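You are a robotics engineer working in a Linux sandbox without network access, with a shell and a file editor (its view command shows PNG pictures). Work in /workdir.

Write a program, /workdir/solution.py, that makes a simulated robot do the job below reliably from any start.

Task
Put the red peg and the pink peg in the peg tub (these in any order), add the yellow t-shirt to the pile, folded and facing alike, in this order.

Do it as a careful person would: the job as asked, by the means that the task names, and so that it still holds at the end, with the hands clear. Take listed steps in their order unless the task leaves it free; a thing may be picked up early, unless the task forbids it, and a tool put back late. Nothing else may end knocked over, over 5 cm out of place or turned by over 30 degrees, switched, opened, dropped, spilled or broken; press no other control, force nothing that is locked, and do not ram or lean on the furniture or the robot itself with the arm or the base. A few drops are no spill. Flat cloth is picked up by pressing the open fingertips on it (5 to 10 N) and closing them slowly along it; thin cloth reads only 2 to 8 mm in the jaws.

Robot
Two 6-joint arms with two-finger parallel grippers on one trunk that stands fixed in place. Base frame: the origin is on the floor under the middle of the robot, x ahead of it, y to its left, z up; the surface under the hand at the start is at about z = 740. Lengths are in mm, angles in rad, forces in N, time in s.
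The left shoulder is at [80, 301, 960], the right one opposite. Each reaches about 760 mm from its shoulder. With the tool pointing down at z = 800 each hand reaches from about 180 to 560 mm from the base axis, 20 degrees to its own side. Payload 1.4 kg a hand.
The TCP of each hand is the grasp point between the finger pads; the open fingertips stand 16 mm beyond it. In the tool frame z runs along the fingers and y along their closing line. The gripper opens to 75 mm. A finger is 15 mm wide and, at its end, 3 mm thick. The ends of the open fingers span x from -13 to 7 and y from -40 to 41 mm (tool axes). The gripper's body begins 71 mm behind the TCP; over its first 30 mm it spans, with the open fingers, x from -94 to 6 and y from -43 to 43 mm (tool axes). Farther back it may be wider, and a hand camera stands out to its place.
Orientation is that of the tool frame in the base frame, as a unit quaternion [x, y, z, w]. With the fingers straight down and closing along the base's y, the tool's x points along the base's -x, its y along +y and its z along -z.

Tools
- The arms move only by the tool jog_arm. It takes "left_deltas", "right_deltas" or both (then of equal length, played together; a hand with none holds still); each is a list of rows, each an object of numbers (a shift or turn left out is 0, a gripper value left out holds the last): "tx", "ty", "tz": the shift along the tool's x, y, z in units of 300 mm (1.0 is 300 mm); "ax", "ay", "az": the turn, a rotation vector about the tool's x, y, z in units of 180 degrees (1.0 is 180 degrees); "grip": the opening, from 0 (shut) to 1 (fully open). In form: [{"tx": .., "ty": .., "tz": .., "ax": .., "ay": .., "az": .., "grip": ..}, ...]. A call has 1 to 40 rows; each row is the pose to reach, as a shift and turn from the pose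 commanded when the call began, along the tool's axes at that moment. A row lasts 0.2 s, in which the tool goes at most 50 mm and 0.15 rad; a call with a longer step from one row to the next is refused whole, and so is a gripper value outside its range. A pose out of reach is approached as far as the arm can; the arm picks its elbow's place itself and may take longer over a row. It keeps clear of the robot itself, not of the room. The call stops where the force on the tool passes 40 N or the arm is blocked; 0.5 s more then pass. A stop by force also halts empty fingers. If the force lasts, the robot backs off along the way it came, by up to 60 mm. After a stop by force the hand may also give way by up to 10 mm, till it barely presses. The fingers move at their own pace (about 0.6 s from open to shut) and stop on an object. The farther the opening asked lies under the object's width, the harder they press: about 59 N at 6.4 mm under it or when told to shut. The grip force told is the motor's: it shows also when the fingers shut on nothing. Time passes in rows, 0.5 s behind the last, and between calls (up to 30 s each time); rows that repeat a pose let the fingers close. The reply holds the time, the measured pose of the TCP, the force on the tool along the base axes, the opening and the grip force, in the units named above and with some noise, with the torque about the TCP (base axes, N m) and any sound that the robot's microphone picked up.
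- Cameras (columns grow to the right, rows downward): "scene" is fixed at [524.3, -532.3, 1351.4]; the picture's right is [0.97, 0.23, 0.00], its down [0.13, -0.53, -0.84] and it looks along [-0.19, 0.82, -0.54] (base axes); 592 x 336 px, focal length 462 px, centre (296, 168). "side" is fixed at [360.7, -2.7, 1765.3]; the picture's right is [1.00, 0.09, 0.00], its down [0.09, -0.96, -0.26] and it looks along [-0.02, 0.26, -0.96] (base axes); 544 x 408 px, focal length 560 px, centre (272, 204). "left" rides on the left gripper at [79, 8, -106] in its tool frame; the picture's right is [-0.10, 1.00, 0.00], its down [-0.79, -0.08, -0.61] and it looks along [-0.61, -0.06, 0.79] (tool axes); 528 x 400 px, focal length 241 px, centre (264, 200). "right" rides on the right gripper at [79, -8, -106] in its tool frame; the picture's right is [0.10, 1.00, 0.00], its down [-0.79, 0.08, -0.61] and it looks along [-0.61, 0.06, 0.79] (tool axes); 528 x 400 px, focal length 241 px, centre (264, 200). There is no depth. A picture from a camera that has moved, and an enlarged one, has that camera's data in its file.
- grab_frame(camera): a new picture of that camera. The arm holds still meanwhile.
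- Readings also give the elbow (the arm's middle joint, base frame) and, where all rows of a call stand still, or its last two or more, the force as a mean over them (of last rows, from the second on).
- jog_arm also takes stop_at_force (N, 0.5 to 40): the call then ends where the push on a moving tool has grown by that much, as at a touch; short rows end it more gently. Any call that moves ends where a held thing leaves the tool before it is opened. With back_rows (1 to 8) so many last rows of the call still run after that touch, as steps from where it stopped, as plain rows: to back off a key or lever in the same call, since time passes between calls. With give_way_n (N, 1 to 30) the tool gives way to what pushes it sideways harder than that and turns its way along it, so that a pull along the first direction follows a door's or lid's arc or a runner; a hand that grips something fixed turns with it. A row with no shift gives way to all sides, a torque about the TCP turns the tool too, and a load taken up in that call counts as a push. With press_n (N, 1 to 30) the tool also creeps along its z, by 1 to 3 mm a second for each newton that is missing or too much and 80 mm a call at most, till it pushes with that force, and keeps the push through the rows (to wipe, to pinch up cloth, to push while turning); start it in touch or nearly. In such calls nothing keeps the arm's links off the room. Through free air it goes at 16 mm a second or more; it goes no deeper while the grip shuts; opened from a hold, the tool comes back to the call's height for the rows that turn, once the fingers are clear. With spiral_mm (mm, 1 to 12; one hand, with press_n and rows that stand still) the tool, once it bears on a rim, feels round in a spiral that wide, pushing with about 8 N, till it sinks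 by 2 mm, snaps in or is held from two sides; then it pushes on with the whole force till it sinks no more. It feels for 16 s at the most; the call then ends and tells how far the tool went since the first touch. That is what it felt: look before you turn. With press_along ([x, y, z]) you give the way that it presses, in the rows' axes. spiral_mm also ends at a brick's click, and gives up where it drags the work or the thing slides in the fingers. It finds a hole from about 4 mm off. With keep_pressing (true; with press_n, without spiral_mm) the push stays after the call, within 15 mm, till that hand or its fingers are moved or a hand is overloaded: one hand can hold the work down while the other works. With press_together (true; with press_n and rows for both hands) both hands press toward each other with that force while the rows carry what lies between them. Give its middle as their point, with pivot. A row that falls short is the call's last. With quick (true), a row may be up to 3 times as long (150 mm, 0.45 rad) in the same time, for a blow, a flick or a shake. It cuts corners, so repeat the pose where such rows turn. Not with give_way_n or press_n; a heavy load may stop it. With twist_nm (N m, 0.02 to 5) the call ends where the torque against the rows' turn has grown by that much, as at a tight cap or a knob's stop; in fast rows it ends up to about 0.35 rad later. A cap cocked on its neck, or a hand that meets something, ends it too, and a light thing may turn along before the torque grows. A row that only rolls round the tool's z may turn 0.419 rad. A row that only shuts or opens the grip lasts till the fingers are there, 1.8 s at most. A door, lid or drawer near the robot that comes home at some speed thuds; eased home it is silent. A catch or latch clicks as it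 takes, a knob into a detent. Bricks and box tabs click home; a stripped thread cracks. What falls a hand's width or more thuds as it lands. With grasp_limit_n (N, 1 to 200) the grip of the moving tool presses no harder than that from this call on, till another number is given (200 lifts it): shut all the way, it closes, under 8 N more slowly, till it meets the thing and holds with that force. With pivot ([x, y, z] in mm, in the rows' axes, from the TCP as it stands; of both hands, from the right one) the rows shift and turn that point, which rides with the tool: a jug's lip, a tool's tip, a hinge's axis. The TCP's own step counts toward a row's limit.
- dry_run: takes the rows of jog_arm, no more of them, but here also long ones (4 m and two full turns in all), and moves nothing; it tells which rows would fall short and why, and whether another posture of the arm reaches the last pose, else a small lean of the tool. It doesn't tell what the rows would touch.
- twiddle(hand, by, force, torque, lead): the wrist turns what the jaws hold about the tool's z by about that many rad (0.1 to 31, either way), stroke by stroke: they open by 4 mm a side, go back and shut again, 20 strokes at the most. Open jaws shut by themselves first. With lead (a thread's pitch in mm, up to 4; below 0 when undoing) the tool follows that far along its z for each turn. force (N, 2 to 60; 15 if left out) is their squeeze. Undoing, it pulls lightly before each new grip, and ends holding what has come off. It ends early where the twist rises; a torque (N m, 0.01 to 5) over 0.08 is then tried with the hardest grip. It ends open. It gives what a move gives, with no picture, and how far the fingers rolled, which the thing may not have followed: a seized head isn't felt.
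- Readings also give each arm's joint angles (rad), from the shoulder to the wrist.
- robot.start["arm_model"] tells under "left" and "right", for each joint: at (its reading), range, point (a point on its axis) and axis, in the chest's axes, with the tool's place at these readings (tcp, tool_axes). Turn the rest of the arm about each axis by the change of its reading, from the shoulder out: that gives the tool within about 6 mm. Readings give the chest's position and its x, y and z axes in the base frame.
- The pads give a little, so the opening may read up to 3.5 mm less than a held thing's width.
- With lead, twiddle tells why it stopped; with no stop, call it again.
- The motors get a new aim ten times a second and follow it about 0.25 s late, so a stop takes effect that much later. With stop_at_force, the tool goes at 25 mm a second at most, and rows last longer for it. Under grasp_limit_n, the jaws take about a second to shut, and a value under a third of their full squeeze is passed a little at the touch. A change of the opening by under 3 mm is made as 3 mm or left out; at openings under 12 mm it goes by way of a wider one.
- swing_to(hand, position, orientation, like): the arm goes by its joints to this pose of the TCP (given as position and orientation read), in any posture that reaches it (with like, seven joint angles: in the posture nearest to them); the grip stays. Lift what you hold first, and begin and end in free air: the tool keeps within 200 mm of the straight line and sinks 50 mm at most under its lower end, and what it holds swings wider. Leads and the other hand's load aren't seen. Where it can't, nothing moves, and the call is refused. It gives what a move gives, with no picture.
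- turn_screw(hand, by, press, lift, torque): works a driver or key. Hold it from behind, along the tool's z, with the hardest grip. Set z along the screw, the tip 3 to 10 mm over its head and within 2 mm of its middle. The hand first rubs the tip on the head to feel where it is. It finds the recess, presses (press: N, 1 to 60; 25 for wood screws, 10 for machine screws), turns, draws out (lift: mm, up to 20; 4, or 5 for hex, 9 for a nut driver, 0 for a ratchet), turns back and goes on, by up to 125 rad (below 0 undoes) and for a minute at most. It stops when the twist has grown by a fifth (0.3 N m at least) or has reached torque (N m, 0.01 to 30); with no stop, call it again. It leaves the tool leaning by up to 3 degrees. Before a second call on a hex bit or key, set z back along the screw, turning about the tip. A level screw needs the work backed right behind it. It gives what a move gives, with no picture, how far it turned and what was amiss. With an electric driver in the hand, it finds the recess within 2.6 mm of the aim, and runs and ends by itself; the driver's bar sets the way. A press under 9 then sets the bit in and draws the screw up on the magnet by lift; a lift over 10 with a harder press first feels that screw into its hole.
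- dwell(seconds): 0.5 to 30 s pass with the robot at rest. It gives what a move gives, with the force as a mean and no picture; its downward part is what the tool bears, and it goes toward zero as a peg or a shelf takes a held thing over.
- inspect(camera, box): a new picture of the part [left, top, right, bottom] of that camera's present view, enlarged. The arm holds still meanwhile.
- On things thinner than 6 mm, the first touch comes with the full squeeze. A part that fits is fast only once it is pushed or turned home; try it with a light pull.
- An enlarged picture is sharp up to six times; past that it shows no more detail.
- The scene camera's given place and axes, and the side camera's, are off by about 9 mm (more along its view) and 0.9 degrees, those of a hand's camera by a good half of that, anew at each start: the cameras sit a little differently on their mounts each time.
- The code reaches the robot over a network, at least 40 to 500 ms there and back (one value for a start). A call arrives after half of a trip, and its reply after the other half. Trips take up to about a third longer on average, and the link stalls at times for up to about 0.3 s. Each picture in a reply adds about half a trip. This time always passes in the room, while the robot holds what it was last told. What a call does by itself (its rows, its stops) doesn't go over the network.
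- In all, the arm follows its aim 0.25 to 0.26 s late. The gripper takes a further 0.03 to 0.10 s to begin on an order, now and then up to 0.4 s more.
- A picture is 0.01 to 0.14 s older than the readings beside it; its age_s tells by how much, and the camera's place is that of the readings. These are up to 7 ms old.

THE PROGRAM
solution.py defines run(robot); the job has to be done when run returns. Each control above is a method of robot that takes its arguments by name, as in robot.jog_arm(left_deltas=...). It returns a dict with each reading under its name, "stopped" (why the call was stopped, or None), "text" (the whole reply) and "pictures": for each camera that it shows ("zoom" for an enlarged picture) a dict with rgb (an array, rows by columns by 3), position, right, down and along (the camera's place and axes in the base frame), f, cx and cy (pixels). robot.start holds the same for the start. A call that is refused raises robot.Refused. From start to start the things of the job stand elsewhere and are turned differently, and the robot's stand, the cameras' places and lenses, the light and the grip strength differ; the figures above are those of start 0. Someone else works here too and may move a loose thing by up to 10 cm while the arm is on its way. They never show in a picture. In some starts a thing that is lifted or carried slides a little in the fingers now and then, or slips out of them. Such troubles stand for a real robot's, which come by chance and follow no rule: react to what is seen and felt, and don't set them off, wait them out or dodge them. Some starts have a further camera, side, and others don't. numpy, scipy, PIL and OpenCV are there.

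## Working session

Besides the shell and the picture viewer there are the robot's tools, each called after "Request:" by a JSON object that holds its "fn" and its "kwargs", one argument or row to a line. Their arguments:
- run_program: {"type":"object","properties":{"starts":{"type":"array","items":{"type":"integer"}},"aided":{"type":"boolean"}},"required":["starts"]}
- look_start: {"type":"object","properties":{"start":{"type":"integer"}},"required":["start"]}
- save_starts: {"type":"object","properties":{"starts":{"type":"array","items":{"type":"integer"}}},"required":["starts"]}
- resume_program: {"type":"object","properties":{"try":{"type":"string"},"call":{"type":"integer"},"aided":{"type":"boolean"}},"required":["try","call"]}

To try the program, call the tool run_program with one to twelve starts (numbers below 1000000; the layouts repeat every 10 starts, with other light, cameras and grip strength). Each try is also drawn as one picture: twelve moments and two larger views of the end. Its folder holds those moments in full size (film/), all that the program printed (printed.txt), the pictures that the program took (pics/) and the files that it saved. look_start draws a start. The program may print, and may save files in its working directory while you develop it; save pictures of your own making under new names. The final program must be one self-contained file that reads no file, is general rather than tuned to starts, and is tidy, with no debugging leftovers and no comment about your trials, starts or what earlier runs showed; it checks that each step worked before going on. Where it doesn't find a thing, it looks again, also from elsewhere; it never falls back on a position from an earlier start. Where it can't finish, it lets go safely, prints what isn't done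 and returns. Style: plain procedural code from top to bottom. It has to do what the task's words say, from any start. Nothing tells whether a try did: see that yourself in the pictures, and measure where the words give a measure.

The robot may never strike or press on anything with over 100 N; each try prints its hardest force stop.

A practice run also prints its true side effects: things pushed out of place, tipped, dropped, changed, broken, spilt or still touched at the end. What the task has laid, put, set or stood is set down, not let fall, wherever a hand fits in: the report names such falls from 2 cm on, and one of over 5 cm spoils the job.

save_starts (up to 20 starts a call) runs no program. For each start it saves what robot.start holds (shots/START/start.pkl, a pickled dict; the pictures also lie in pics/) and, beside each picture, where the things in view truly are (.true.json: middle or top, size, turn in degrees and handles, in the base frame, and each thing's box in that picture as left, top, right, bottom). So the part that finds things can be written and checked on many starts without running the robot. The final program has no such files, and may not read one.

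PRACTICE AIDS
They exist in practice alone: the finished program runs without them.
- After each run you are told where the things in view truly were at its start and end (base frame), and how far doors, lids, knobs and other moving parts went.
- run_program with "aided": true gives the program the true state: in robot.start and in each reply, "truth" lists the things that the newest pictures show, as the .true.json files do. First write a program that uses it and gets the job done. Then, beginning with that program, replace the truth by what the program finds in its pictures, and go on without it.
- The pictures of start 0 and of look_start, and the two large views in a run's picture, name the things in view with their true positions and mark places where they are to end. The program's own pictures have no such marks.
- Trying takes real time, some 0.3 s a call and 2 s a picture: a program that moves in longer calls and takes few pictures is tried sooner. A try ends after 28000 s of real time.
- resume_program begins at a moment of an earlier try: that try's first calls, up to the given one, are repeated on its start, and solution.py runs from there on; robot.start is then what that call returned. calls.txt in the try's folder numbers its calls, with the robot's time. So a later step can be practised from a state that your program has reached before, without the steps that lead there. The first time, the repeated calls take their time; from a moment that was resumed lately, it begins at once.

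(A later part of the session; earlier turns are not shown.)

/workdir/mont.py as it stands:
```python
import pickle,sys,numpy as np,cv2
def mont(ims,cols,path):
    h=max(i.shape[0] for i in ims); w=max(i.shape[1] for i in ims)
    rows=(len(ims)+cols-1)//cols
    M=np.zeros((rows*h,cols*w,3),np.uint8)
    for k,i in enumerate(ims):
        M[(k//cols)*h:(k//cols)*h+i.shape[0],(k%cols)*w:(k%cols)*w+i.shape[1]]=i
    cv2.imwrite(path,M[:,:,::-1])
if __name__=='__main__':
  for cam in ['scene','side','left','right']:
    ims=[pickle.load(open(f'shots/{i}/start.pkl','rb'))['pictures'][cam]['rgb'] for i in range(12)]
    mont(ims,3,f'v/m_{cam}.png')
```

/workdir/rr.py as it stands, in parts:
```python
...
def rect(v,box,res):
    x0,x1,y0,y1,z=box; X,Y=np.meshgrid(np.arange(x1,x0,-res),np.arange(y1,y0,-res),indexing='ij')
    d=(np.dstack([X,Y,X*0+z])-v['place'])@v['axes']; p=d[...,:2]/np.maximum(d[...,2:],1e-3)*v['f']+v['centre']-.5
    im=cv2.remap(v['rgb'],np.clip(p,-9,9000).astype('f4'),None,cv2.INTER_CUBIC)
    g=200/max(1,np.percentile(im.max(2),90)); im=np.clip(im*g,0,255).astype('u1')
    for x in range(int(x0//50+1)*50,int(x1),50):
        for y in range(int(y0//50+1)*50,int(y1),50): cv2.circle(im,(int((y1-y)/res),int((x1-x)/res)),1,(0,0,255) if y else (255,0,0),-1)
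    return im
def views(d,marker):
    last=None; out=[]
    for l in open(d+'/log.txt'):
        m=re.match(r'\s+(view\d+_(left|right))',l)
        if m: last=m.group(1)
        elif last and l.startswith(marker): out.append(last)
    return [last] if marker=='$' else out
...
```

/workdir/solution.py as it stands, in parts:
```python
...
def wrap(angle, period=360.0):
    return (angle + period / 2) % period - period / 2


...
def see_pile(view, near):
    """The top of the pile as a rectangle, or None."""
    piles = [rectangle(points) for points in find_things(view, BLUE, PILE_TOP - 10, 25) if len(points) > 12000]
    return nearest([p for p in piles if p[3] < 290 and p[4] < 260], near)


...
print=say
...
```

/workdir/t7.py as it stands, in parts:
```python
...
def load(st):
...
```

Request:
{"fn": "run_program", "kwargs": {
  "starts": [0,1,2,4,6,8,13,15,16,17,19,11]
}}

```text
start 0: the program ran to its end; ended at 370 s after 182 calls; force stops 0; side effects: tee pile was pushed out of place; picture: runs/024_start0/film.png
truly, at the start (base frame, mm): red peg middle [286.0, 262.0, 748.0], turned -32.0 degrees; peg tub middle [622.0, 402.0, 757.0], turned -75.0 degrees; pink peg middle [454.0, 266.0, 748.0], turned -16.0 degrees; yellow t-shirt middle [491.0, 50.0, 742.0], its own corners (two of the hem, then the upper outer ends) [[259.0, -117.0, 742.0], [260.0, 216.0, 742.0], [606.0, 302.0, 743.0], [606.0, -203.0, 743.0]], the middle of its top edge [694.0, 50.0, 742.0], 100% lying open; folded blue t-shirt middle [376.0, 452.0, 771.0], turned -88.0 degrees; folded white t-shirt middle [374.0, 456.0, 750.0], turned -91.0 degrees; side panel middle [285.0, -345.0, 768.0], turned -90.0 degrees; side panel middle [337.0, -345.0, 768.0],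 turned -90.0 degrees; green roof middle [425.0, -341.0, 750.0], turned -90.0 degrees
truly, at the end (base frame, mm): red peg middle [640.0, 410.0, 752.0], turned 105.0 degrees; peg tub middle [622.0, 402.0, 757.0], turned -75.0 degrees; pink peg middle [616.0, 404.0, 753.0], turned 103.0 degrees; yellow t-shirt middle [416.0, 448.0, 796.0], its own corners (two of the hem, then the upper outer ends) [[524.0, 488.0, 784.0], [481.0, 394.0, 797.0], [451.0, 496.0, 807.0], [450.0, 523.0, 794.0]], the middle of its top edge [527.0, 451.0, 787.0], 26% lying open; side panel middle [285.0, -345.0, 768.0], turned -90.0 degrees; side panel middle [337.0, -345.0, 768.0], turned -90.0 degrees; long bench middle [295.0, -500.0, 749.0], turned -90.0 degrees; folded blue t-shirt middle [426.0, 446.0, 771.0], turned -90.0 degrees; green roof middle [425.0, -341.0, 750.0], turned -90.0 degrees; folded white t-shirt middle [426.0, 446.0, 750.0], turned -91.0 degrees; long bench middle [295.0, -615.0, 749.0], turned -90.0 degrees; floor board middle [548.0, -445.0, 779.0], turned -90.0 degrees; driver seat middle [295.0, -710.0, 757.0], turned -90.0 degrees

start 1: the program ran to its end; ended at 378 s after 199 calls; force stops 0; side effects: tee pile was pushed out of place; picture: runs/024_start1/film.png
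truly, at the start (base frame, mm): red peg middle [249.0, 363.0, 748.0], turned 19.0 degrees; peg tub middle [612.0, 552.0, 757.0], turned 76.0 degrees; pink peg middle [387.0, 326.0, 748.0], turned 36.0 degrees; yellow t-shirt middle [441.0, 100.0, 742.0], its own corners (two of the hem, then the upper outer ends) [[209.0, -67.0, 742.0], [210.0, 266.0, 742.0], [556.0, 352.0, 743.0], [556.0, -153.0, 743.0]], the middle of its top edge [644.0, 100.0, 742.0], 100% lying open; folded blue t-shirt middle [378.0, 548.0, 771.0], turned -101.0 degrees; folded white t-shirt middle [376.0, 548.0, 750.0], turned -104.0 degrees; side panel middle [287.0, -295.0, 768.0], turned -90.0 degrees; side panel middle [235.0, -295.0, 768.0], turned -90.0 degrees; green roof middle [375.0, -291.0, 750.0], turned -90.0 degrees
truly, at the end (base frame, mm): red peg middle [647.0, 562.0, 752.0], turned 92.0 degrees; peg tub middle [633.0, 558.0, 757.0], turned 83.0 degrees; pink peg middle [625.0, 558.0, 752.0], turned 89.0 degrees; yellow t-shirt middle [446.0, 539.0, 796.0], its own corners (two of the hem, then the upper outer ends) [[526.0, 505.0, 783.0], [476.0, 448.0, 791.0], [503.0, 562.0, 800.0], [513.0, 592.0, 793.0]], the middle of its top edge [547.0, 493.0, 785.0], 25% lying open; side panel middle [287.0, -295.0, 768.0], turned -90.0 degrees; side panel middle [235.0, -295.0, 768.0], turned -90.0 degrees; long bench middle [245.0, -450.0, 749.0], turned -90.0 degrees; green roof middle [375.0, -291.0, 750.0], turned -90.0 degrees; long bench middle [245.0, -565.0, 749.0], turned -90.0 degrees; folded blue t-shirt middle [455.0, 519.0, 771.0], turned -118.0 degrees; floor board middle [498.0, -395.0, 779.0], turned -90.0 degrees; folded white t-shirt middle [453.0, 525.0,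 750.0], turned -118.0 degrees; driver seat middle [245.0, -660.0, 757.0], turned -90.0 degrees; leaflet middle [643.0, -560.0, 873.0], turned -90.0 degrees

start 2: the program ran to its end; ended at 388 s after 198 calls; force stops 2, the hardest at 40 N; side effects: none; picture: runs/024_start2/film.png
truly, at the start (base frame, mm): red peg middle [305.0, 283.0, 748.0], turned 0.0 degrees; peg tub middle [717.0, 515.0, 757.0], turned -89.0 degrees; pink peg middle [313.0, 244.0, 748.0], turned -3.0 degrees; yellow t-shirt middle [491.0, 50.0, 742.0], its own corners (two of the hem, then the upper outer ends) [[259.0, -117.0, 742.0], [260.0, 216.0, 742.0], [606.0, 302.0, 743.0], [606.0, -203.0, 743.0]], the middle of its top edge [694.0, 50.0, 742.0], 100% lying open; folded blue t-shirt middle [401.0, 462.0, 771.0], turned -86.0 degrees; folded white t-shirt middle [402.0, 468.0, 750.0], turned -89.0 degrees; side panel middle [285.0, -345.0, 768.0], turned -90.0 degrees; side panel middle [337.0, -345.0, 768.0], turned -90.0 degrees; green roof middle [425.0, -341.0, 750.0], turned -90.0 degrees
truly, at the end (base frame, mm): red peg middle [724.0, 520.0, 752.0], turned 103.0 degrees; peg tub middle [705.0, 513.0, 757.0], turned -85.0 degrees; pink peg middle [701.0, 515.0, 752.0], turned 97.0 degrees; yellow t-shirt middle [494.0, 452.0, 803.0], its own corners (two of the hem, then the upper outer ends) [[587.0, 395.0, 760.0], [496.0, 360.0, 799.0], [510.0, 474.0, 814.0], [566.0, 470.0, 807.0]], the middle of its top edge [552.0, 457.0, 816.0], 18% lying open; side panel middle [285.0, -345.0, 768.0], turned -90.0 degrees; side panel middle [337.0, -345.0, 768.0], turned -90.0 degrees; long bench middle [295.0, -500.0, 749.0], turned -90.0 degrees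; green roof middle [425.0, -341.0, 750.0], turned -90.0 degrees; folded blue t-shirt middle [443.0, 455.0, 771.0], turned -89.0 degrees; folded white t-shirt middle [443.0, 455.0, 750.0], turned -91.0 degrees; long bench middle [295.0, -615.0, 749.0], turned -90.0 degrees; floor board middle [548.0, -445.0, 779.0], turned -90.0 degrees; driver seat middle [295.0, -710.0, 757.0], turned -90.0 degrees

start 4: the program ran to its end; ended at 451 s after 191 calls; force stops 0; side effects: none; picture: runs/024_start4/film.png
truly, at the start (base frame, mm): red peg middle [295.0, 330.0, 748.0], turned 8.0 degrees; peg tub middle [663.0, 443.0, 757.0], turned 142.0 degrees; pink peg middle [411.0, 286.0, 748.0], turned -7.0 degrees; yellow t-shirt middle [491.0, 100.0, 742.0], its own corners (two of the hem, then the upper outer ends) [[259.0, -67.0, 742.0], [260.0, 266.0, 742.0], [606.0, 352.0, 743.0], [606.0, -153.0, 743.0]], the middle of its top edge [694.0, 100.0, 742.0], 100% lying open; folded blue t-shirt middle [403.0, 480.0, 771.0], turned -81.0 degrees; folded white t-shirt middle [403.0, 489.0, 750.0], turned -84.0 degrees; side panel middle [285.0, -295.0, 768.0], turned -90.0 degrees; side panel middle [337.0, -295.0, 768.0], turned -90.0 degrees; green roof middle [425.0, -291.0, 750.0], turned -90.0 degrees
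truly, at the end (base frame, mm): red peg middle [669.0, 458.0, 752.0], turned -40.0 degrees; peg tub middle [665.0, 444.0, 757.0], turned 141.0 degrees; pink peg middle [657.0, 441.0, 752.0], turned -30.0 degrees; yellow t-shirt middle [380.0, 479.0, 798.0], its own corners (two of the hem, then the upper outer ends) [[460.0, 481.0, 786.0], [390.0, 535.0, 803.0], [429.0, 530.0, 811.0], [401.0, 539.0, 794.0]], the middle of its top edge [494.0, 514.0, 783.0], 25% lying open; side panel middle [285.0, -295.0, 768.0], turned -90.0 degrees; side panel middle [337.0, -295.0, 768.0], turned -90.0 degrees; long bench middle [295.0, -450.0, 749.0], turned -90.0 degrees; folded blue t-shirt middle [416.0, 475.0, 771.0], turned -80.0 degrees; folded white t-shirt middle [415.0, 478.0, 750.0], turned -81.0 degrees; green roof middle [425.0, -291.0, 750.0], turned -90.0 degrees; long bench middle [295.0, -565.0, 749.0], turned -90.0 degrees; driver seat middle [295.0, -660.0, 757.0], turned -90.0 degrees; floor board middle [548.0, -395.0, 779.0], turned -90.0 degrees; windscreen frame middle [295.0, -715.0, 768.0], turned -90.0 degrees

start 6: the program ran to its end; ended at 357 s after 183 calls; force stops 0; side effects: tee pile was pushed out of place; picture: runs/024_start6/film.png
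truly, at the start (base frame, mm): red peg middle [276.0, 341.0, 748.0], turned -11.0 degrees; peg tub middle [609.0, 493.0, 757.0], turned -164.0 degrees; pink peg middle [374.0, 341.0, 748.0], turned 0.0 degrees; yellow t-shirt middle [441.0, 150.0, 742.0], its own corners (two of the hem, then the upper outer ends) [[210.0, -17.0, 742.0], [210.0, 316.0, 742.0], [556.0, 402.0, 743.0], [556.0, -102.0, 743.0]], the middle of its top edge [644.0, 150.0, 742.0], 100% lying open; folded blue t-shirt middle [351.0, 541.0, 771.0], turned -90.0 degrees; folded white t-shirt middle [349.0, 543.0, 750.0], turned -93.0 degrees; side panel middle [287.0, -245.0, 768.0], turned -90.0 degrees; side panel middle [235.0, -245.0, 768.0], turned -90.0 degrees; green roof middle [375.0, -241.0, 750.0], turned -90.0 degrees
truly, at the end (base frame, mm): red peg middle [611.0, 514.0, 752.0], turned 9.0 degrees; peg tub middle [614.0, 496.0, 757.0], turned -167.0 degrees; pink peg middle [611.0, 493.0, 753.0], turned 11.0 degrees; yellow t-shirt middle [378.0, 550.0, 799.0], its own corners (two of the hem, then the upper outer ends) [[461.0, 539.0, 791.0], [416.0, 568.0, 804.0], [435.0, 594.0, 815.0], [410.0, 612.0, 803.0]], the middle of its top edge [501.0, 539.0, 783.0], 25% lying open; long bench middle [245.0, -400.0, 749.0], turned -90.0 degrees; side panel middle [287.0, -245.0, 768.0], turned -90.0 degrees; side panel middle [235.0, -245.0, 768.0], turned -90.0 degrees; long bench middle [245.0, -515.0, 749.0], turned -90.0 degrees; green roof middle [375.0, -241.0, 750.0], turned -90.0 degrees; folded blue t-shirt middle [421.0, 530.0, 771.0], turned -93.0 degrees; folded white t-shirt middle [421.0, 527.0, 750.0], turned -94.0 degrees; floor board middle [498.0, -345.0,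 779.0], turned -90.0 degrees; driver seat middle [245.0, -610.0, 757.0], turned -90.0 degrees; windscreen frame middle [245.0, -665.0, 768.0], turned -90.0 degrees; leaflet middle [644.0, -510.0, 873.0], turned -90.0 degrees

start 8: the program ran to its end; ended at 380 s after 187 calls; force stops 0; side effects: none; picture: runs/024_start8/film.png
truly, at the start (base frame, mm): red peg middle [283.0, 376.0, 748.0], turned -16.0 degrees; peg tub middle [704.0, 443.0, 757.0], turned -6.0 degrees; pink peg middle [418.0, 365.0, 748.0], turned 5.0 degrees; yellow t-shirt middle [491.0, 150.0, 742.0], its own corners (two of the hem, then the upper outer ends) [[260.0, -17.0, 742.0], [260.0, 316.0, 742.0], [606.0, 402.0, 743.0], [606.0, -103.0, 743.0]], the middle of its top edge [694.0, 150.0, 742.0], 100% lying open; side panel middle [285.0, -245.0, 768.0], turned -90.0 degrees; folded blue t-shirt middle [397.0, 542.0, 771.0], turned -76.0 degrees; side panel middle [337.0, -245.0, 768.0], turned -90.0 degrees; folded white t-shirt middle [396.0, 551.0, 750.0], turned -78.0 degrees; green roof middle [425.0, -241.0, 750.0], turned -90.0 degrees
truly, at the end (base frame, mm): red peg middle [717.0, 458.0, 752.0], turned -32.0 degrees; peg tub middle [713.0, 446.0, 757.0], turned -8.0 degrees; pink peg middle [705.0, 439.0, 752.0], turned -20.0 degrees; yellow t-shirt middle [405.0, 539.0, 796.0], its own corners (two of the hem, then the upper outer ends) [[493.0, 584.0, 783.0], [505.0, 531.0, 793.0], [430.0, 597.0, 803.0], [420.0, 592.0, 795.0]], the middle of its top edge [510.0, 581.0, 788.0], 26% lying open; long bench middle [295.0, -400.0, 749.0], turned -90.0 degrees; side panel middle [285.0, -245.0, 768.0], turned -90.0 degrees; side panel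 middle [337.0, -245.0, 768.0], turned -90.0 degrees; long bench middle [295.0, -515.0, 749.0], turned -90.0 degrees; green roof middle [425.0, -241.0, 750.0], turned -90.0 degrees; folded blue t-shirt middle [411.0, 539.0, 771.0], turned -74.0 degrees; folded white t-shirt middle [410.0, 542.0, 750.0], turned -75.0 degrees; driver seat middle [295.0, -610.0, 757.0], turned -90.0 degrees; floor board middle [547.0, -353.0, 779.0], turned -92.0 degrees; windscreen frame middle [295.0, -665.0, 768.0], turned -90.0 degrees

start 13: the program ran to its end; ended at 370 s after 174 calls; force stops 0; side effects: none; picture: runs/024_start13/film.png
truly, at the start (base frame, mm): red peg middle [311.0, 307.0, 748.0], turned 2.0 degrees; peg tub middle [645.0, 447.0, 757.0], turned 120.0 degrees; pink peg middle [416.0, 334.0, 748.0], turned -7.0 degrees; yellow t-shirt middle [491.0, 100.0, 742.0], its own corners (two of the hem, then the upper outer ends) [[259.0, -67.0, 742.0], [260.0, 266.0, 742.0], [606.0, 352.0, 743.0], [606.0, -153.0, 743.0]], the middle of its top edge [694.0, 100.0, 742.0], 100% lying open; folded blue t-shirt middle [384.0, 492.0, 771.0], turned -82.0 degrees; folded white t-shirt middle [384.0, 500.0, 750.0], turned -84.0 degrees; side panel middle [285.0, -295.0, 768.0], turned -90.0 degrees; side panel middle [337.0, -295.0, 768.0], turned -90.0 degrees; green roof middle [425.0, -291.0, 750.0], turned -90.0 degrees
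truly, at the end (base frame, mm): red peg middle [658.0, 459.0, 752.0], turned 119.0 degrees; peg tub middle [645.0, 447.0, 757.0], turned 120.0 degrees; pink peg middle [634.0, 445.0, 752.0], turned 119.0 degrees; yellow t-shirt middle [414.0, 494.0, 796.0], its own corners (two of the hem, then the upper outer ends) [[509.0, 529.0, 783.0], [517.0, 467.0, 790.0], [451.0, 553.0, 805.0], [429.0, 568.0, 796.0]], the middle of its top edge [526.0, 524.0, 783.0], 26% lying open; side panel middle [285.0, -295.0, 768.0], turned -90.0 degrees; side panel middle [337.0, -295.0, 768.0], turned -90.0 degrees; long bench middle [295.0, -450.0, 749.0], turned -90.0 degrees; green roof middle [425.0, -291.0, 750.0], turned -90.0 degrees; folded blue t-shirt middle [424.0, 493.0, 771.0], turned -80.0 degrees; folded white t-shirt middle [424.0, 498.0, 750.0], turned -80.0 degrees; long bench middle [295.0, -565.0, 749.0], turned -90.0 degrees; floor board middle [548.0, -395.0, 779.0], turned -90.0 degrees; driver seat middle [295.0, -660.0, 757.0], turned -90.0 degrees; windscreen frame middle [295.0, -715.0, 768.0], turned -90.0 degrees

start 15: the program ran to its end; ended at 412 s after 178 calls; force stops 0; side effects: tee pile was pushed out of place; picture: runs/024_start15/film.png
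truly, at the start (base frame, mm): red peg middle [303.0, 308.0, 748.0], turned 7.0 degrees; peg tub middle [664.0, 557.0, 757.0], turned -90.0 degrees; pink peg middle [409.0, 339.0, 748.0], turned 17.0 degrees; yellow t-shirt middle [491.0, 100.0, 742.0], its own corners (two of the hem, then the upper outer ends) [[259.0, -67.0, 742.0], [260.0, 266.0, 742.0], [606.0, 352.0, 743.0], [606.0, -153.0, 743.0]], the middle of its top edge [694.0, 100.0, 742.0], 100% lying open; folded blue t-shirt middle [373.0, 487.0, 771.0], turned -89.0 degrees; folded white t-shirt middle [371.0, 490.0, 750.0], turned -91.0 degrees; side panel middle [285.0, -295.0, 768.0], turned -90.0 degrees; side panel middle [337.0, -295.0, 768.0], turned -90.0 degrees; green roof middle [425.0, -291.0, 750.0], turned -90.0 degrees
truly, at the end (base frame, mm): red peg middle [675.0, 556.0, 752.0], turned 95.0 degrees; peg tub middle [652.0, 551.0, 757.0], turned -87.0 degrees; pink peg middle [635.0, 550.0, 753.0], turned 107.0 degrees; yellow t-shirt middle [446.0, 485.0, 795.0], its own corners (two of the hem, then the upper outer ends) [[536.0, 454.0, 783.0], [512.0, 417.0, 794.0], [502.0, 520.0, 799.0], [492.0, 545.0, 791.0]], the middle of its top edge [553.0, 453.0, 789.0], 26% lying open; side panel middle [285.0, -295.0, 768.0], turned -90.0 degrees; side panel middle [337.0, -295.0, 768.0], turned -90.0 degrees; long bench middle [295.0, -450.0, 749.0], turned -90.0 degrees; green roof middle [425.0, -291.0, 750.0], turned -90.0 degrees; folded blue t-shirt middle [459.0, 467.0, 771.0], turned -110.0 degrees; long bench middle [295.0, -565.0, 749.0], turned -90.0 degrees; folded white t-shirt middle [457.0, 468.0, 750.0], turned -110.0 degrees; floor board middle [548.0, -395.0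, 779.0], turned -90.0 degrees; driver seat middle [295.0, -660.0, 757.0], turned -90.0 degrees; windscreen frame middle [295.0, -715.0, 768.0], turned -90.0 degrees

start 16: the program ran to its end; ended at 261 s after 147 calls; force stops 1, the hardest at 40 N; side effects: none; picture: runs/024_start16/film.png
truly, at the start (base frame, mm): red peg middle [276.0, 341.0, 748.0], turned -11.0 degrees; peg tub middle [609.0, 493.0, 757.0], turned -164.0 degrees; pink peg middle [375.0, 341.0, 748.0], turned 0.0 degrees; yellow t-shirt middle [441.0, 150.0, 742.0], its own corners (two of the hem, then the upper outer ends) [[210.0, -17.0, 742.0], [210.0, 316.0, 742.0], [556.0, 402.0, 743.0], [556.0, -103.0, 743.0]], the middle of its top edge [644.0, 150.0, 742.0], 100% lying open; folded blue t-shirt middle [351.0, 541.0, 771.0], turned -90.0 degrees; side panel middle [287.0, -245.0, 768.0], turned -90.0 degrees; side panel middle [235.0, -245.0, 768.0], turned -90.0 degrees; folded white t-shirt middle [349.0, 543.0, 750.0], turned -93.0 degrees; green roof middle [375.0, -241.0, 750.0], turned -90.0 degrees
truly, at the end (base frame, mm): red peg middle [600.0, 509.0, 752.0], turned 15.0 degrees; peg tub middle [609.0, 492.0, 757.0], turned -164.0 degrees; pink peg middle [602.0, 488.0, 753.0], turned 21.0 degrees; yellow t-shirt middle [430.0, 0.0, 748.0], its own corners (two of the hem, then the upper outer ends) [[516.0, -128.0, 759.0], [522.0, 44.0, 745.0], [463.0, -27.0, 750.0], [473.0, -62.0, 751.0]], the middle of its top edge [550.0, 24.0, 742.0], 39% lying open; long bench middle [245.0, -400.0, 749.0], turned -90.0 degrees; side panel middle [287.0, -245.0, 768.0], turned -90.0 degrees; side panel middle [235.0, -245.0, 768.0], turned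 -90.0 degrees; long bench middle [245.0, -515.0, 749.0], turned -90.0 degrees; green roof middle [375.0, -241.0, 750.0], turned -90.0 degrees; floor board middle [498.0, -345.0, 779.0], turned -90.0 degrees; driver seat middle [245.0, -610.0, 757.0], turned -90.0 degrees; windscreen frame middle [245.0, -665.0, 768.0], turned -90.0 degrees; folded blue t-shirt middle [351.0, 541.0, 771.0], turned -90.0 degrees; folded white t-shirt middle [349.0, 543.0, 750.0], turned -93.0 degrees; leaflet middle [643.0, -510.0, 873.0], turned -90.0 degrees

start 17: the program ran to its end; ended at 373 s after 178 calls; force stops 0; side effects: none; picture: runs/024_start17/film.png
truly, at the start (base frame, mm): red peg middle [326.0, 288.0, 748.0], turned -3.0 degrees; peg tub middle [620.0, 589.0, 757.0], turned 71.0 degrees; pink peg middle [446.0, 307.0, 748.0], turned 21.0 degrees; yellow t-shirt middle [491.0, 100.0, 742.0], its own corners (two of the hem, then the upper outer ends) [[259.0, -67.0, 742.0], [260.0, 266.0, 742.0], [606.0, 352.0, 743.0], [606.0, -153.0, 743.0]], the middle of its top edge [694.0, 100.0, 742.0], 100% lying open; folded blue t-shirt middle [386.0, 492.0, 771.0], turned -81.0 degrees; folded white t-shirt middle [385.0, 501.0, 750.0], turned -83.0 degrees; side panel middle [285.0, -295.0, 768.0], turned -90.0 degrees; side panel middle [337.0, -295.0, 768.0], turned -90.0 degrees; green roof middle [425.0, -291.0, 750.0], turned -90.0 degrees
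truly, at the end (base frame, mm): red peg middle [638.0, 578.0, 752.0], turned 73.0 degrees; peg tub middle [613.0, 588.0, 757.0], turned 72.0 degrees; pink peg middle [604.0, 585.0, 752.0], turned 68.0 degrees; yellow t-shirt middle [388.0, 501.0, 800.0], its own corners (two of the hem, then the upper outer ends) [[469.0, 513.0, 785.0], [421.0, 539.0, 802.0], [435.0, 548.0, 815.0], [411.0, 555.0, 793.0]], the middle of its top edge [503.0, 529.0, 783.0], 25% lying open; side panel middle [285.0, -295.0, 768.0], turned -90.0 degrees; side panel middle [337.0, -295.0, 768.0], turned -90.0 degrees; long bench middle [295.0, -450.0, 749.0], turned -90.0 degrees; green roof middle [425.0, -291.0, 750.0], turned -90.0 degrees; folded blue t-shirt middle [426.0, 491.0, 771.0], turned -79.0 degrees; folded white t-shirt middle [426.0, 498.0, 750.0], turned -79.0 degrees; long bench middle [295.0, -565.0, 749.0], turned -90.0 degrees; floor board middle [548.0, -395.0, 779.0], turned -90.0 degrees; driver seat middle [295.0, -660.0, 757.0], turned -90.0 degrees; windscreen frame middle [295.0, -715.0, 768.0], turned -90.0 degrees

start 19: the program ran to its end; ended at 354 s after 181 calls; force stops 0; side effects: none; picture: runs/024_start19/film.png
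truly, at the start (base frame, mm): red peg middle [277.0, 243.0, 748.0], turned -9.0 degrees; peg tub middle [656.0, 547.0, 757.0], turned 112.0 degrees; pink peg middle [338.0, 290.0, 748.0], turned 0.0 degrees; yellow t-shirt middle [491.0, 50.0, 742.0], its own corners (two of the hem, then the upper outer ends) [[259.0, -117.0, 742.0], [260.0, 216.0, 742.0], [606.0, 302.0, 743.0], [606.0, -203.0, 743.0]], the middle of its top edge [694.0, 50.0, 742.0], 100% lying open; folded blue t-shirt middle [391.0, 433.0, 771.0], turned -82.0 degrees; folded white t-shirt middle [391.0, 441.0, 750.0], turned -85.0 degrees; side panel middle [285.0, -345.0, 768.0], turned -90.0 degrees; side panel middle [337.0, -345.0, 768.0], turned -90.0 degrees; green roof middle [425.0, -341.0, 750.0], turned -90.0 degrees
truly, at the end (base frame, mm): red peg middle [666.0, 558.0, 752.0], turned 118.0 degrees; peg tub middle [652.0, 546.0, 757.0], turned 114.0 degrees; pink peg middle [634.0, 543.0, 753.0], turned 120.0 degrees; yellow t-shirt middle [384.0, 443.0, 799.0], its own corners (two of the hem, then the upper outer ends) [[466.0, 447.0, 785.0], [412.0, 498.0, 808.0], [433.0, 491.0, 812.0], [407.0, 501.0, 795.0]], the middle of its top edge [500.0, 469.0, 783.0], 25% lying open; side panel middle [285.0, -345.0, 768.0], turned -90.0 degrees; side panel middle [337.0, -345.0, 768.0], turned -90.0 degrees; folded blue t-shirt middle [421.0, 429.0, 771.0], turned -81.0 degrees; long bench middle [295.0, -500.0, 749.0], turned -90.0 degrees; folded white t-shirt middle [421.0, 436.0, 750.0], turned -81.0 degrees; green roof middle [425.0, -341.0, 750.0], turned -90.0 degrees; long bench middle [295.0, -615.0, 749.0], turned -90.0 degrees; floor board middle [548.0, -445.0, 779.0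], turned -90.0 degrees; driver seat middle [295.0, -710.0, 757.0], turned -90.0 degrees; windscreen frame middle [295.0, -765.0, 768.0], turned -90.0 degrees

start 11: the program ran to its end; ended at 443 s after 201 calls; force stops 0; side effects: tee pile was pushed out of place; picture: runs/024_start11/film.png
truly, at the start (base frame, mm): red peg middle [249.0, 363.0, 748.0], turned 19.0 degrees; peg tub middle [612.0, 552.0, 757.0], turned 76.0 degrees; pink peg middle [387.0, 326.0, 748.0], turned 36.0 degrees; yellow t-shirt middle [441.0, 100.0, 742.0], its own corners (two of the hem, then the upper outer ends) [[209.0, -67.0, 742.0], [210.0, 266.0, 742.0], [556.0, 352.0, 743.0], [556.0, -153.0, 743.0]], the middle of its top edge [644.0, 100.0, 742.0], 100% lying open; folded blue t-shirt middle [378.0, 548.0, 771.0], turned -101.0 degrees; folded white t-shirt middle [376.0, 548.0, 750.0], turned -104.0 degrees; side panel middle [287.0, -295.0, 768.0], turned -90.0 degrees; side panel middle [235.0, -295.0, 768.0], turned -90.0 degrees; green roof middle [375.0, -291.0, 750.0], turned -90.0 degrees
truly, at the end (base frame, mm): red peg middle [649.0, 565.0, 752.0], turned 91.0 degrees; peg tub middle [637.0, 558.0, 757.0], turned 86.0 degrees; pink peg middle [628.0, 553.0, 752.0], turned 85.0 degrees; yellow t-shirt middle [444.0, 538.0, 796.0], its own corners (two of the hem, then the upper outer ends) [[516.0, 496.0, 783.0], [511.0, 478.0, 796.0], [499.0, 564.0, 805.0], [512.0, 583.0, 795.0]], the middle of its top edge [542.0, 483.0, 783.0], 27% lying open; side panel middle [287.0, -295.0, 768.0], turned -90.0 degrees; side panel middle [235.0, -295.0, 768.0], turned -90.0 degrees; long bench middle [245.0, -450.0, 749.0], turned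 -90.0 degrees; green roof middle [375.0, -291.0, 750.0], turned -90.0 degrees; long bench middle [245.0, -565.0, 749.0], turned -90.0 degrees; folded blue t-shirt middle [462.0, 512.0, 771.0], turned -122.0 degrees; floor board middle [498.0, -395.0, 779.0], turned -90.0 degrees; folded white t-shirt middle [460.0, 517.0, 750.0], turned -122.0 degrees; driver seat middle [245.0, -660.0, 757.0], turned -90.0 degrees; leaflet middle [643.0, -560.0, 873.0], turned -90.0 degrees
```

```bash
cd /workdir; python3 rr.py 6 1.5 -180,180,-200,180,790 024 placed; for d in runs/024_start*; do echo $d; grep -E "holds|MISSED|stopped|reach|Failed" $d/log.txt | sed 's/array//g; s/\([0-9]\)\.[0-9]\{3,\}/\1/g' | cut -c1-210; done
```

```text
11
runs/024_start0
0 {'half': 94, 'right_half': 160, 'cuff_w': 28, 'hem_w': 34, 'out': 5, 'bulge': 16, 'comb': 20, 'low': 14, 'push': 10, 'fold_w': 30, 'length': 229, 'hem_comb': 18, 'hem_low': 15, 'lift': 260, 'lay_w': 42, 'top'
MISSED ['left']
holds {'right': ([ 331, -237]), 'left': ([  65, -148])} [2.7, 1.9]
holds {'left': ([334, 237]), 'right': ([ 51, 148 ])} [1.9, 2.6]
holds {'left': ([15, 60]), 'right': ([  29 , -149])} [2.6, 3.1]
holds {'right': ([ 31, -22]), 'left': ([179, -28])} [4.6, 3.6]
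runs/024_start1
1 {'half': 94, 'right_half': 160, 'cuff_w': 28, 'hem_w': 34, 'out': 5, 'bulge': 16, 'comb': 20, 'low': 14, 'push': 10, 'fold_w': 30, 'length': 229, 'hem_comb': 18, 'hem_low': 15, 'lift': 260, 'lay_w': 42, 'top'
  dry left hand would fall short: row 11, 12 (row 11: the arm would meet the robot's body; short by 5.0 mm and 0.0 rad; no clear posture reaches the last pose from here; it does with the tool turned by [-0, 0, 
  dry left hand would fall short: row 11 (row 11: the arm would meet the robot's body; short by 14.0 mm and 0.0 rad; no clear posture reaches the last pose from here; it does with the tool turned by [-0, 0, 0.0
holds {'right': ([ 332, -236]), 'left': ([ 110, -147])} [1.6, 2.3]
holds {'left': ([334, 236]), 'right': ([ 69, 147])} [2.8, 3.2]
holds {'left': ([21, 64]), 'right': ([  27, -145])} [2.8, 2.3]
holds {'right': ([ 32, -22]), 'left': ([175, -27])} [5.5, 3.5]
runs/024_start11
11 {'half': 94, 'right_half': 160, 'cuff_w': 28, 'hem_w': 34, 'out': 5, 'bulge': 16, 'comb': 20, 'low': 14, 'push': 10, 'fold_w': 30, 'length': 229, 'hem_comb': 18, 'hem_low': 15, 'lift': 260, 'lay_w': 42, 'top
  dry left hand would fall short: row 7, 8 (row 7: the arm would meet the robot's body; short by 6.0 mm and 0.0 rad; no clear posture reaches the last pose from here; it does with the tool turned by [-0, 0, -0]
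  dry left hand would fall short: row 6 (row 6: the arm would meet the robot's body; short by 15.0 mm and 0.0 rad; no clear posture reaches the last pose from here; it does with the tool turned by [-0, 0, 0.0] 
holds {'right': ([ 332, -237]), 'left': ([ 109, -147])} [2.0, 2.0]
holds {'left': ([334, 237]), 'right': ([ 67, 148])} [2.4, 2.4]
holds {'left': ([23, 58]), 'right': ([  28, -150])} [3.1, 1.7]
holds {'right': ([ 32, -23]), 'left': ([177, -27])} [5.4, 5.4]
runs/024_start13
13 {'half': 94, 'right_half': 160, 'cuff_w': 28, 'hem_w': 34, 'out': 5, 'bulge': 16, 'comb': 20, 'low': 14, 'push': 10, 'fold_w': 30, 'length': 229, 'hem_comb': 18, 'hem_low': 15, 'lift': 260, 'lay_w': 42, 'top
holds {'right': ([ 329, -235]), 'left': ([  68, -146])} [2.5, 2.7]
holds {'left': ([330, 235]), 'right': ([ 56, 148])} [2.5, 3.2]
holds {'left': ([20, 64]), 'right': ([  32, -148])} [4.0, 2.3]
holds {'right': ([ 33, -24]), 'left': ([176 , -28])} [4.4, 4.0]
runs/024_start15
15 {'half': 94, 'right_half': 160, 'cuff_w': 28, 'hem_w': 34, 'out': 5, 'bulge': 16, 'comb': 20, 'low': 14, 'push': 10, 'fold_w': 30, 'length': 229, 'hem_comb': 18, 'hem_low': 15, 'lift': 260, 'lay_w': 42, 'top
holds {'right': ([ 332, -237]), 'left': ([  63, -146])} [2.1, 1.8]
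holds {'left': ([332, 237]), 'right': ([ 49, 149])} [2.1, 2.1]
holds {'left': ([20, 62]), 'right': ([  20 , -147])} [3.1, 2.9]
holds {'right': ([ 34, -21]), 'left': ([177, -28])} [5.2, 3.1]
runs/024_start16
16 {'half': 94, 'right_half': 160, 'cuff_w': 28, 'hem_w': 34, 'out': 5, 'bulge': 16, 'comb': 20, 'low': 14, 'push': 10, 'fold_w': 30, 'length': 229, 'hem_comb': 18, 'hem_low': 15, 'lift': 260, 'lay_w': 42, 'top
  dry left hand would fall short: row 11, 12 (row 11: the arm would meet the robot's body; short by 24.0 mm and 0 rad; no clear posture reaches the last pose from here; it does with the tool turned by [-0, 0, -
  dry left hand would fall short: row 11, 12 (row 11: the arm would meet the robot's body; short by 4.0 mm and 0.0 rad; no clear posture reaches the last pose from here; it does with the tool turned by [-0.14, 
  dry left hand would fall short: row 10 (row 10: the arm would meet the robot's body; short by 4.0 mm and 0.0 rad; no clear posture reaches the last pose from here; it does with the tool turned by [-0, 0, -0] 
holds {'right': ([ 331, -238]), 'left': ([ 109, -148])} [2.7, 2.3]
holds {'left': ([333, 236]), 'right': ([ 64, 147])} [2.3, 3.1]
holds {'left': ([23 , 62]), 'right': ([  28, -153])} [3.5, 2.0]
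  push_pile:1026 t=250.9 r=925 |l [339 662 746] e[-88 292  -3] F[-5 -8  1] w74.9 stopped in row 10 (left hand): the force on the tool passed its limit at 40 N (the readings are from after the stop); the command
runs/024_start17
17 {'half': 94, 'right_half': 160, 'cuff_w': 28, 'hem_w': 34, 'out': 5, 'bulge': 16, 'comb': 20, 'low': 14, 'push': 10, 'fold_w': 30, 'length': 229, 'hem_comb': 18, 'hem_low': 15, 'lift': 260, 'lay_w': 42, 'top
holds {'right': ([ 330, -234]), 'left': ([  68, -148])} [1.9, 1.9]
holds {'left': ([333, 233]), 'right': ([ 53, 146])} [2.3, 3.0]
holds {'left': ([15, 64 ]), 'right': ([  22, -153])} [2.9, 2.0]
holds {'right': ([ 32 , -22]), 'left': ([178, -30])} [3.9, 4.4]
runs/024_start19
19 {'half': 94, 'right_half': 160, 'cuff_w': 28, 'hem_w': 34, 'out': 5, 'bulge': 16, 'comb': 20, 'low': 14, 'push': 10, 'fold_w': 30, 'length': 229, 'hem_comb': 18, 'hem_low': 15, 'lift': 260, 'lay_w': 42, 'top
holds {'right': ([ 333, -237]), 'left': ([  57 , -147])} [2.3, 2.3]
holds {'left': ([333, 238]), 'right': ([ 55, 148])} [2.3, 3.0]
holds {'left': ([17, 59]), 'right': ([  24, -145])} [3.0, 2.3]
holds {'right': ([ 32 , -20]), 'left': ([178, -27 ])} [3.9, 6.7]
runs/024_start2
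2 {'half': 94, 'right_half': 160, 'cuff_w': 28, 'hem_w': 34, 'out': 5, 'bulge': 16, 'comb': 20, 'low': 14, 'push': 10, 'fold_w': 30, 'length': 229, 'hem_comb': 18, 'hem_low': 15, 'lift': 260, 'lay_w': 42, 'top'
MISSED ['left']
holds {'right': ([ 330, -237]), 'left': ([  74, -148])} [1.7, 2.0]
holds {'left': ([333, 233]), 'right': ([ 61, 150])} [2.3, 3.3]
holds {'left': ([16, 57]), 'right': ([  23, -148])} [3.6, 1.7]
  pinch:849 t=305.5 r=1175 |r [353  91 749] e[9 3 8] F[0 0 2] w0.0 |l [499  90 744] e[ 8 13  3] F[ 9 -1  1] w3.3 stopped in row 5 (left hand): the force on the tool passed its limit at 40 N (the readings are fr
MISSED ['right']
MISSED ['right']
  pinch:849 t=322.6 r=1490 |r [328 106 746] e[-23  24   5] F[-1 -1  1] w17.5 stopped in row 4 (right hand): the force on the tool passed its limit at 40 N (the readings are from after the stop); the commanded p
holds {'right': ([ 31, -25]), 'left': ([177, -29])} [3.3, 17.5]
runs/024_start4
4 {'half': 94, 'right_half': 160, 'cuff_w': 28, 'hem_w': 34, 'out': 5, 'bulge': 16, 'comb': 20, 'low': 14, 'push': 10, 'fold_w': 30, 'length': 229, 'hem_comb': 18, 'hem_low': 15, 'lift': 260, 'lay_w': 42, 'top'
  dry left hand would fall short: row 9 (row 9: the arm would meet the robot's body; short by 21.0 mm and 0 rad; no clear posture reaches the last pose from here; it does with the tool turned by [-0, 0, -0] rad
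holds {'right': ([ 332, -236]), 'left': ([  51 , -148])} [1.6, 1.8]
holds {'left': ([332, 237]), 'right': ([ 50, 147])} [2.5, 3.4]
MISSED ['right']
holds {'left': ([22 , 55]), 'right': ([  35, -162])} [3.8, 1.6]
holds {'right': ([ 32, -24]), 'left': ([178, -28])} [3.8, 7.0]
runs/024_start6
6 {'half': 94, 'right_half': 160, 'cuff_w': 28, 'hem_w': 34, 'out': 5, 'bulge': 16, 'comb': 20, 'low': 14, 'push': 10, 'fold_w': 30, 'length': 229, 'hem_comb': 18, 'hem_low': 15, 'lift': 260, 'lay_w': 42, 'top'
  dry left hand would fall short: row 9, 10 (row 9: the arm would meet the robot's body; short by 24.0 mm and 0 rad; no clear posture reaches the last pose from here; it does with the tool turned by [-0, 0, -0]
  dry left hand would fall short: row 7, 8 (row 7: the arm would meet the robot's body; short by 3.0 mm and 0.0 rad; no clear posture reaches the last pose from here; it does with the tool turned by [-0.14, 0, 
holds {'right': ([ 333, -236 ]), 'left': ([ 111, -146])} [2.5, 2.4]
holds {'left': ([334, 236 ]), 'right': ([ 63, 148 ])} [2.5, 3.4]
holds {'left': ([17, 60]), 'right': ([  27, -147 ])} [3.1, 1.6]
holds {'right': ([ 31, -22]), 'left': ([178, -28])} [3.9, 4.0]
runs/024_start8
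8 {'half': 94, 'right_half': 160, 'cuff_w': 28, 'hem_w': 34, 'out': 5, 'bulge': 16, 'comb': 20, 'low': 14, 'push': 10, 'fold_w': 30, 'length': 229, 'hem_comb': 18, 'hem_low': 15, 'lift': 260, 'lay_w': 42, 'top'
  dry left hand would fall short: row 11, 12 (row 11: the arm would meet the robot's body; short by 13.0 mm and 0 rad; no clear posture reaches the last pose from here; it does with the tool turned by [-0, 0.07
  dry left hand would fall short: row 12 (row 12: the arm would meet the robot's body; short by 16.0 mm and 0 rad; no clear posture reaches the last pose from here; it does with the tool turned by [-0, 0, -0.07
holds {'right': ([ 331, -234]), 'left': ([  55, -147])} [2.5, 1.8]
holds {'left': ([333, 234]), 'right': ([ 60, 149 ])} [2.5, 2.9]
holds {'left': ([21, 58]), 'right': ([  30, -149])} [2.9, 2.5]
holds {'right': ([ 32, -22 ]), 'left': ([179 , -30])} [6.1, 6.5]
```

View /workdir/v/p.png

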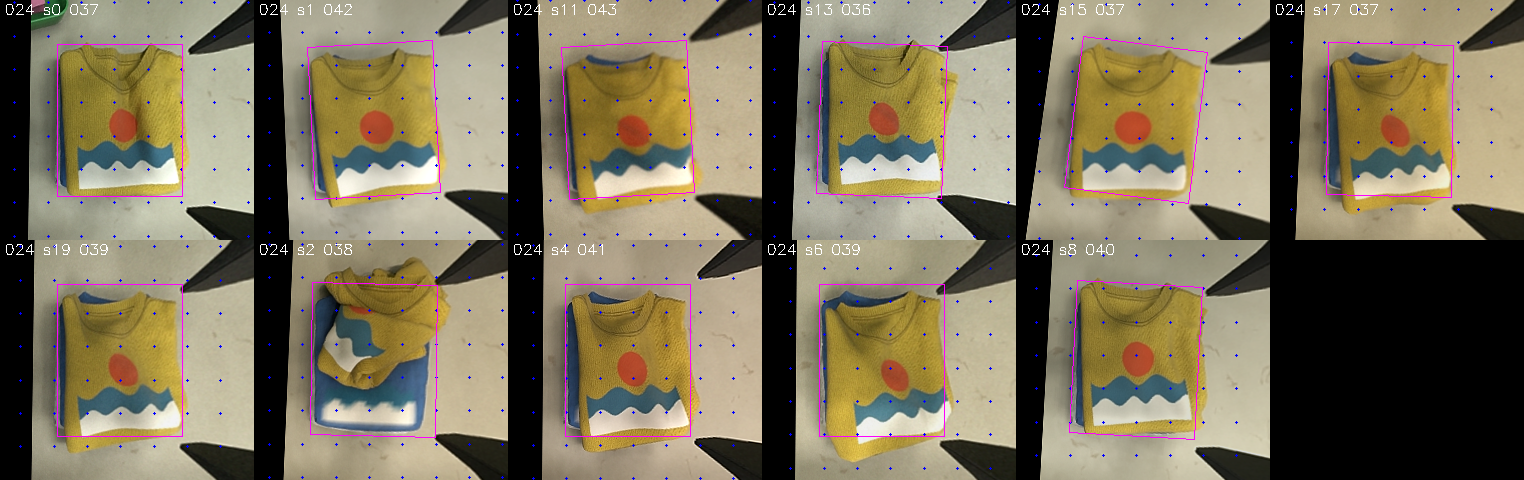

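```bash
cd /workdir && cat > pb.py <<'E'
import pickle,glob,sys,os,re,numpy as np
os.chdir('/tmp/w'); sys.path.insert(0,'/workdir')
import solution as S
from rr import views
for d in sorted(glob.glob('/workdir/runs/023_start*')):
    out=[]
    for m in ('home','work'):
        for n in views(d,m):
            v=pickle.load(open(f'{d}/{n}.pkl','rb')); t=v['truth'].get('folded blue t-shirt')
            if not t: continue
            p=S.see_pile(v,np.array(t['centre'])); 
            out.append((m,(p[:2]-t['centre'][:2]).round(1).tolist(),round(S.wrap(p[2]-t.get('turn',t.get('yaw',0))-90,180),1),p[3:].round().tolist()))
    print(d[-8:],out)
print(t)
E
python3 pb.py; python3 - <<'E'
import glob,pickle,cv2,sys,numpy as np
sys.path.insert(0,'/workdir')
from rr import views
from mont import mont
ims=[]
for d in sorted(glob.glob('/workdir/runs/024_start*')):
    for n in views(d,'lifted'):
        v=pickle.load(open(f'{d}/{n}.pkl','rb')); im=v['rgb'][60:400,60:460].copy(); im=np.clip(im*(200/np.percentile(im.max(2),90)),0,255).astype('u1')
        cv2.putText(im,d[-7:],(4,14),0,.5,(255,255,255)); ims.append(im)
mont(ims,4,'/workdir/v/q.png')
E
python3 - <<'E'
import sys,glob,pickle,cv2,numpy as np
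sys.path.insert(0,'/workdir')
from rr import views,rect
from mont import mont
ims=[]
for d in sorted(glob.glob('/workdir/runs/024_start*')):
    n=views(d,'bundle')[-1]; v=pickle.load(open(f'{d}/{n}.pkl','rb')); im=rect(v,(260,580,-190,170,752),1.0); cv2.putText(im,d[-7:],(4,14),0,.5,(255,255,255)); ims.append(im)
mont(ims,4,'/workdir/v/p.png')
E
```

```text
3_start0 [('home', [-1.8, -3.6], np.float64(-1.4), [220.0, 185.0]), ('work', [-4.0, -9.0], np.float64(0.0), [223.0, 183.0])]
3_start1 [('home', [-2.5, 0.3], np.float64(-0.9), [220.0, 187.0]), ('work', [-6.7, -4.7], np.float64(0.3), [221.0, 181.0])]
_start12 [('home', [-20.0, -2.8], np.float64(0.0), [219.0, 183.0]), ('work', [-19.0, -3.5], np.float64(0.5), [221.0, 184.0])]
_start13 [('home', [-17.3, -0.2], np.float64(1.0), [221.0, 183.0]), ('work', [-16.7, -0.6], np.float64(1.0), [223.0, 182.0])]
_start16 [('home', [-6.5, 0.5], np.float64(0.0), [220.0, 186.0]), ('work', [-8.6, -3.4], np.float64(0.6), [221.0, 182.0])]
_start17 [('home', [-11.3, -1.6], np.float64(0.5), [220.0, 183.0]), ('work', [-10.7, -6.2], np.float64(-0.2), [221.0, 184.0])]
_start24 [('home', [-8.3, 7.9], np.float64(1.8), [222.0, 183.0]), ('work', [-3.4, 4.8], np.float64(3.0), [222.0, 182.0])]
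_start25 [('home', [-13.6, 1.9], np.float64(0.2), [220.0, 186.0]), ('work', [-11.0, -2.0], np.float64(0.0), [221.0, 183.0])]
_start26 [('home', [-5.0, -1.0], np.float64(0.0), [221.0, 187.0]), ('work', [-9.5, -3.8], np.float64(0.8), [221.0, 182.0])]
_start29 [('home', [-2.1, -4.4], np.float64(-0.9), [220.0, 185.0]), ('work', [-2.4, -7.3], np.float64(0.1), [222.0, 182.0])]
3_start6 [('home', [-6.0, 1.0], np.float64(0.0), [221.0, 187.0]), ('work', [-9.5, -0.5], np.float64(0.0), [220.0, 182.0])]
3_start8 [('home', [-1.5, -4.8], np.float64(-0.5), [219.0, 185.0]), ('work', [-4.5, -8.5], np.float64(0.0), [220.0, 182.0])]
{'name': 'folded blue t-shirt', 'centre': [428.0, 258.0, 771.0], 'size': [189.0, 229.0, 21.0], 'yaw': -90.0, 'tilt': 0, 'foot_top_z': [761.0, 782.0]}
```

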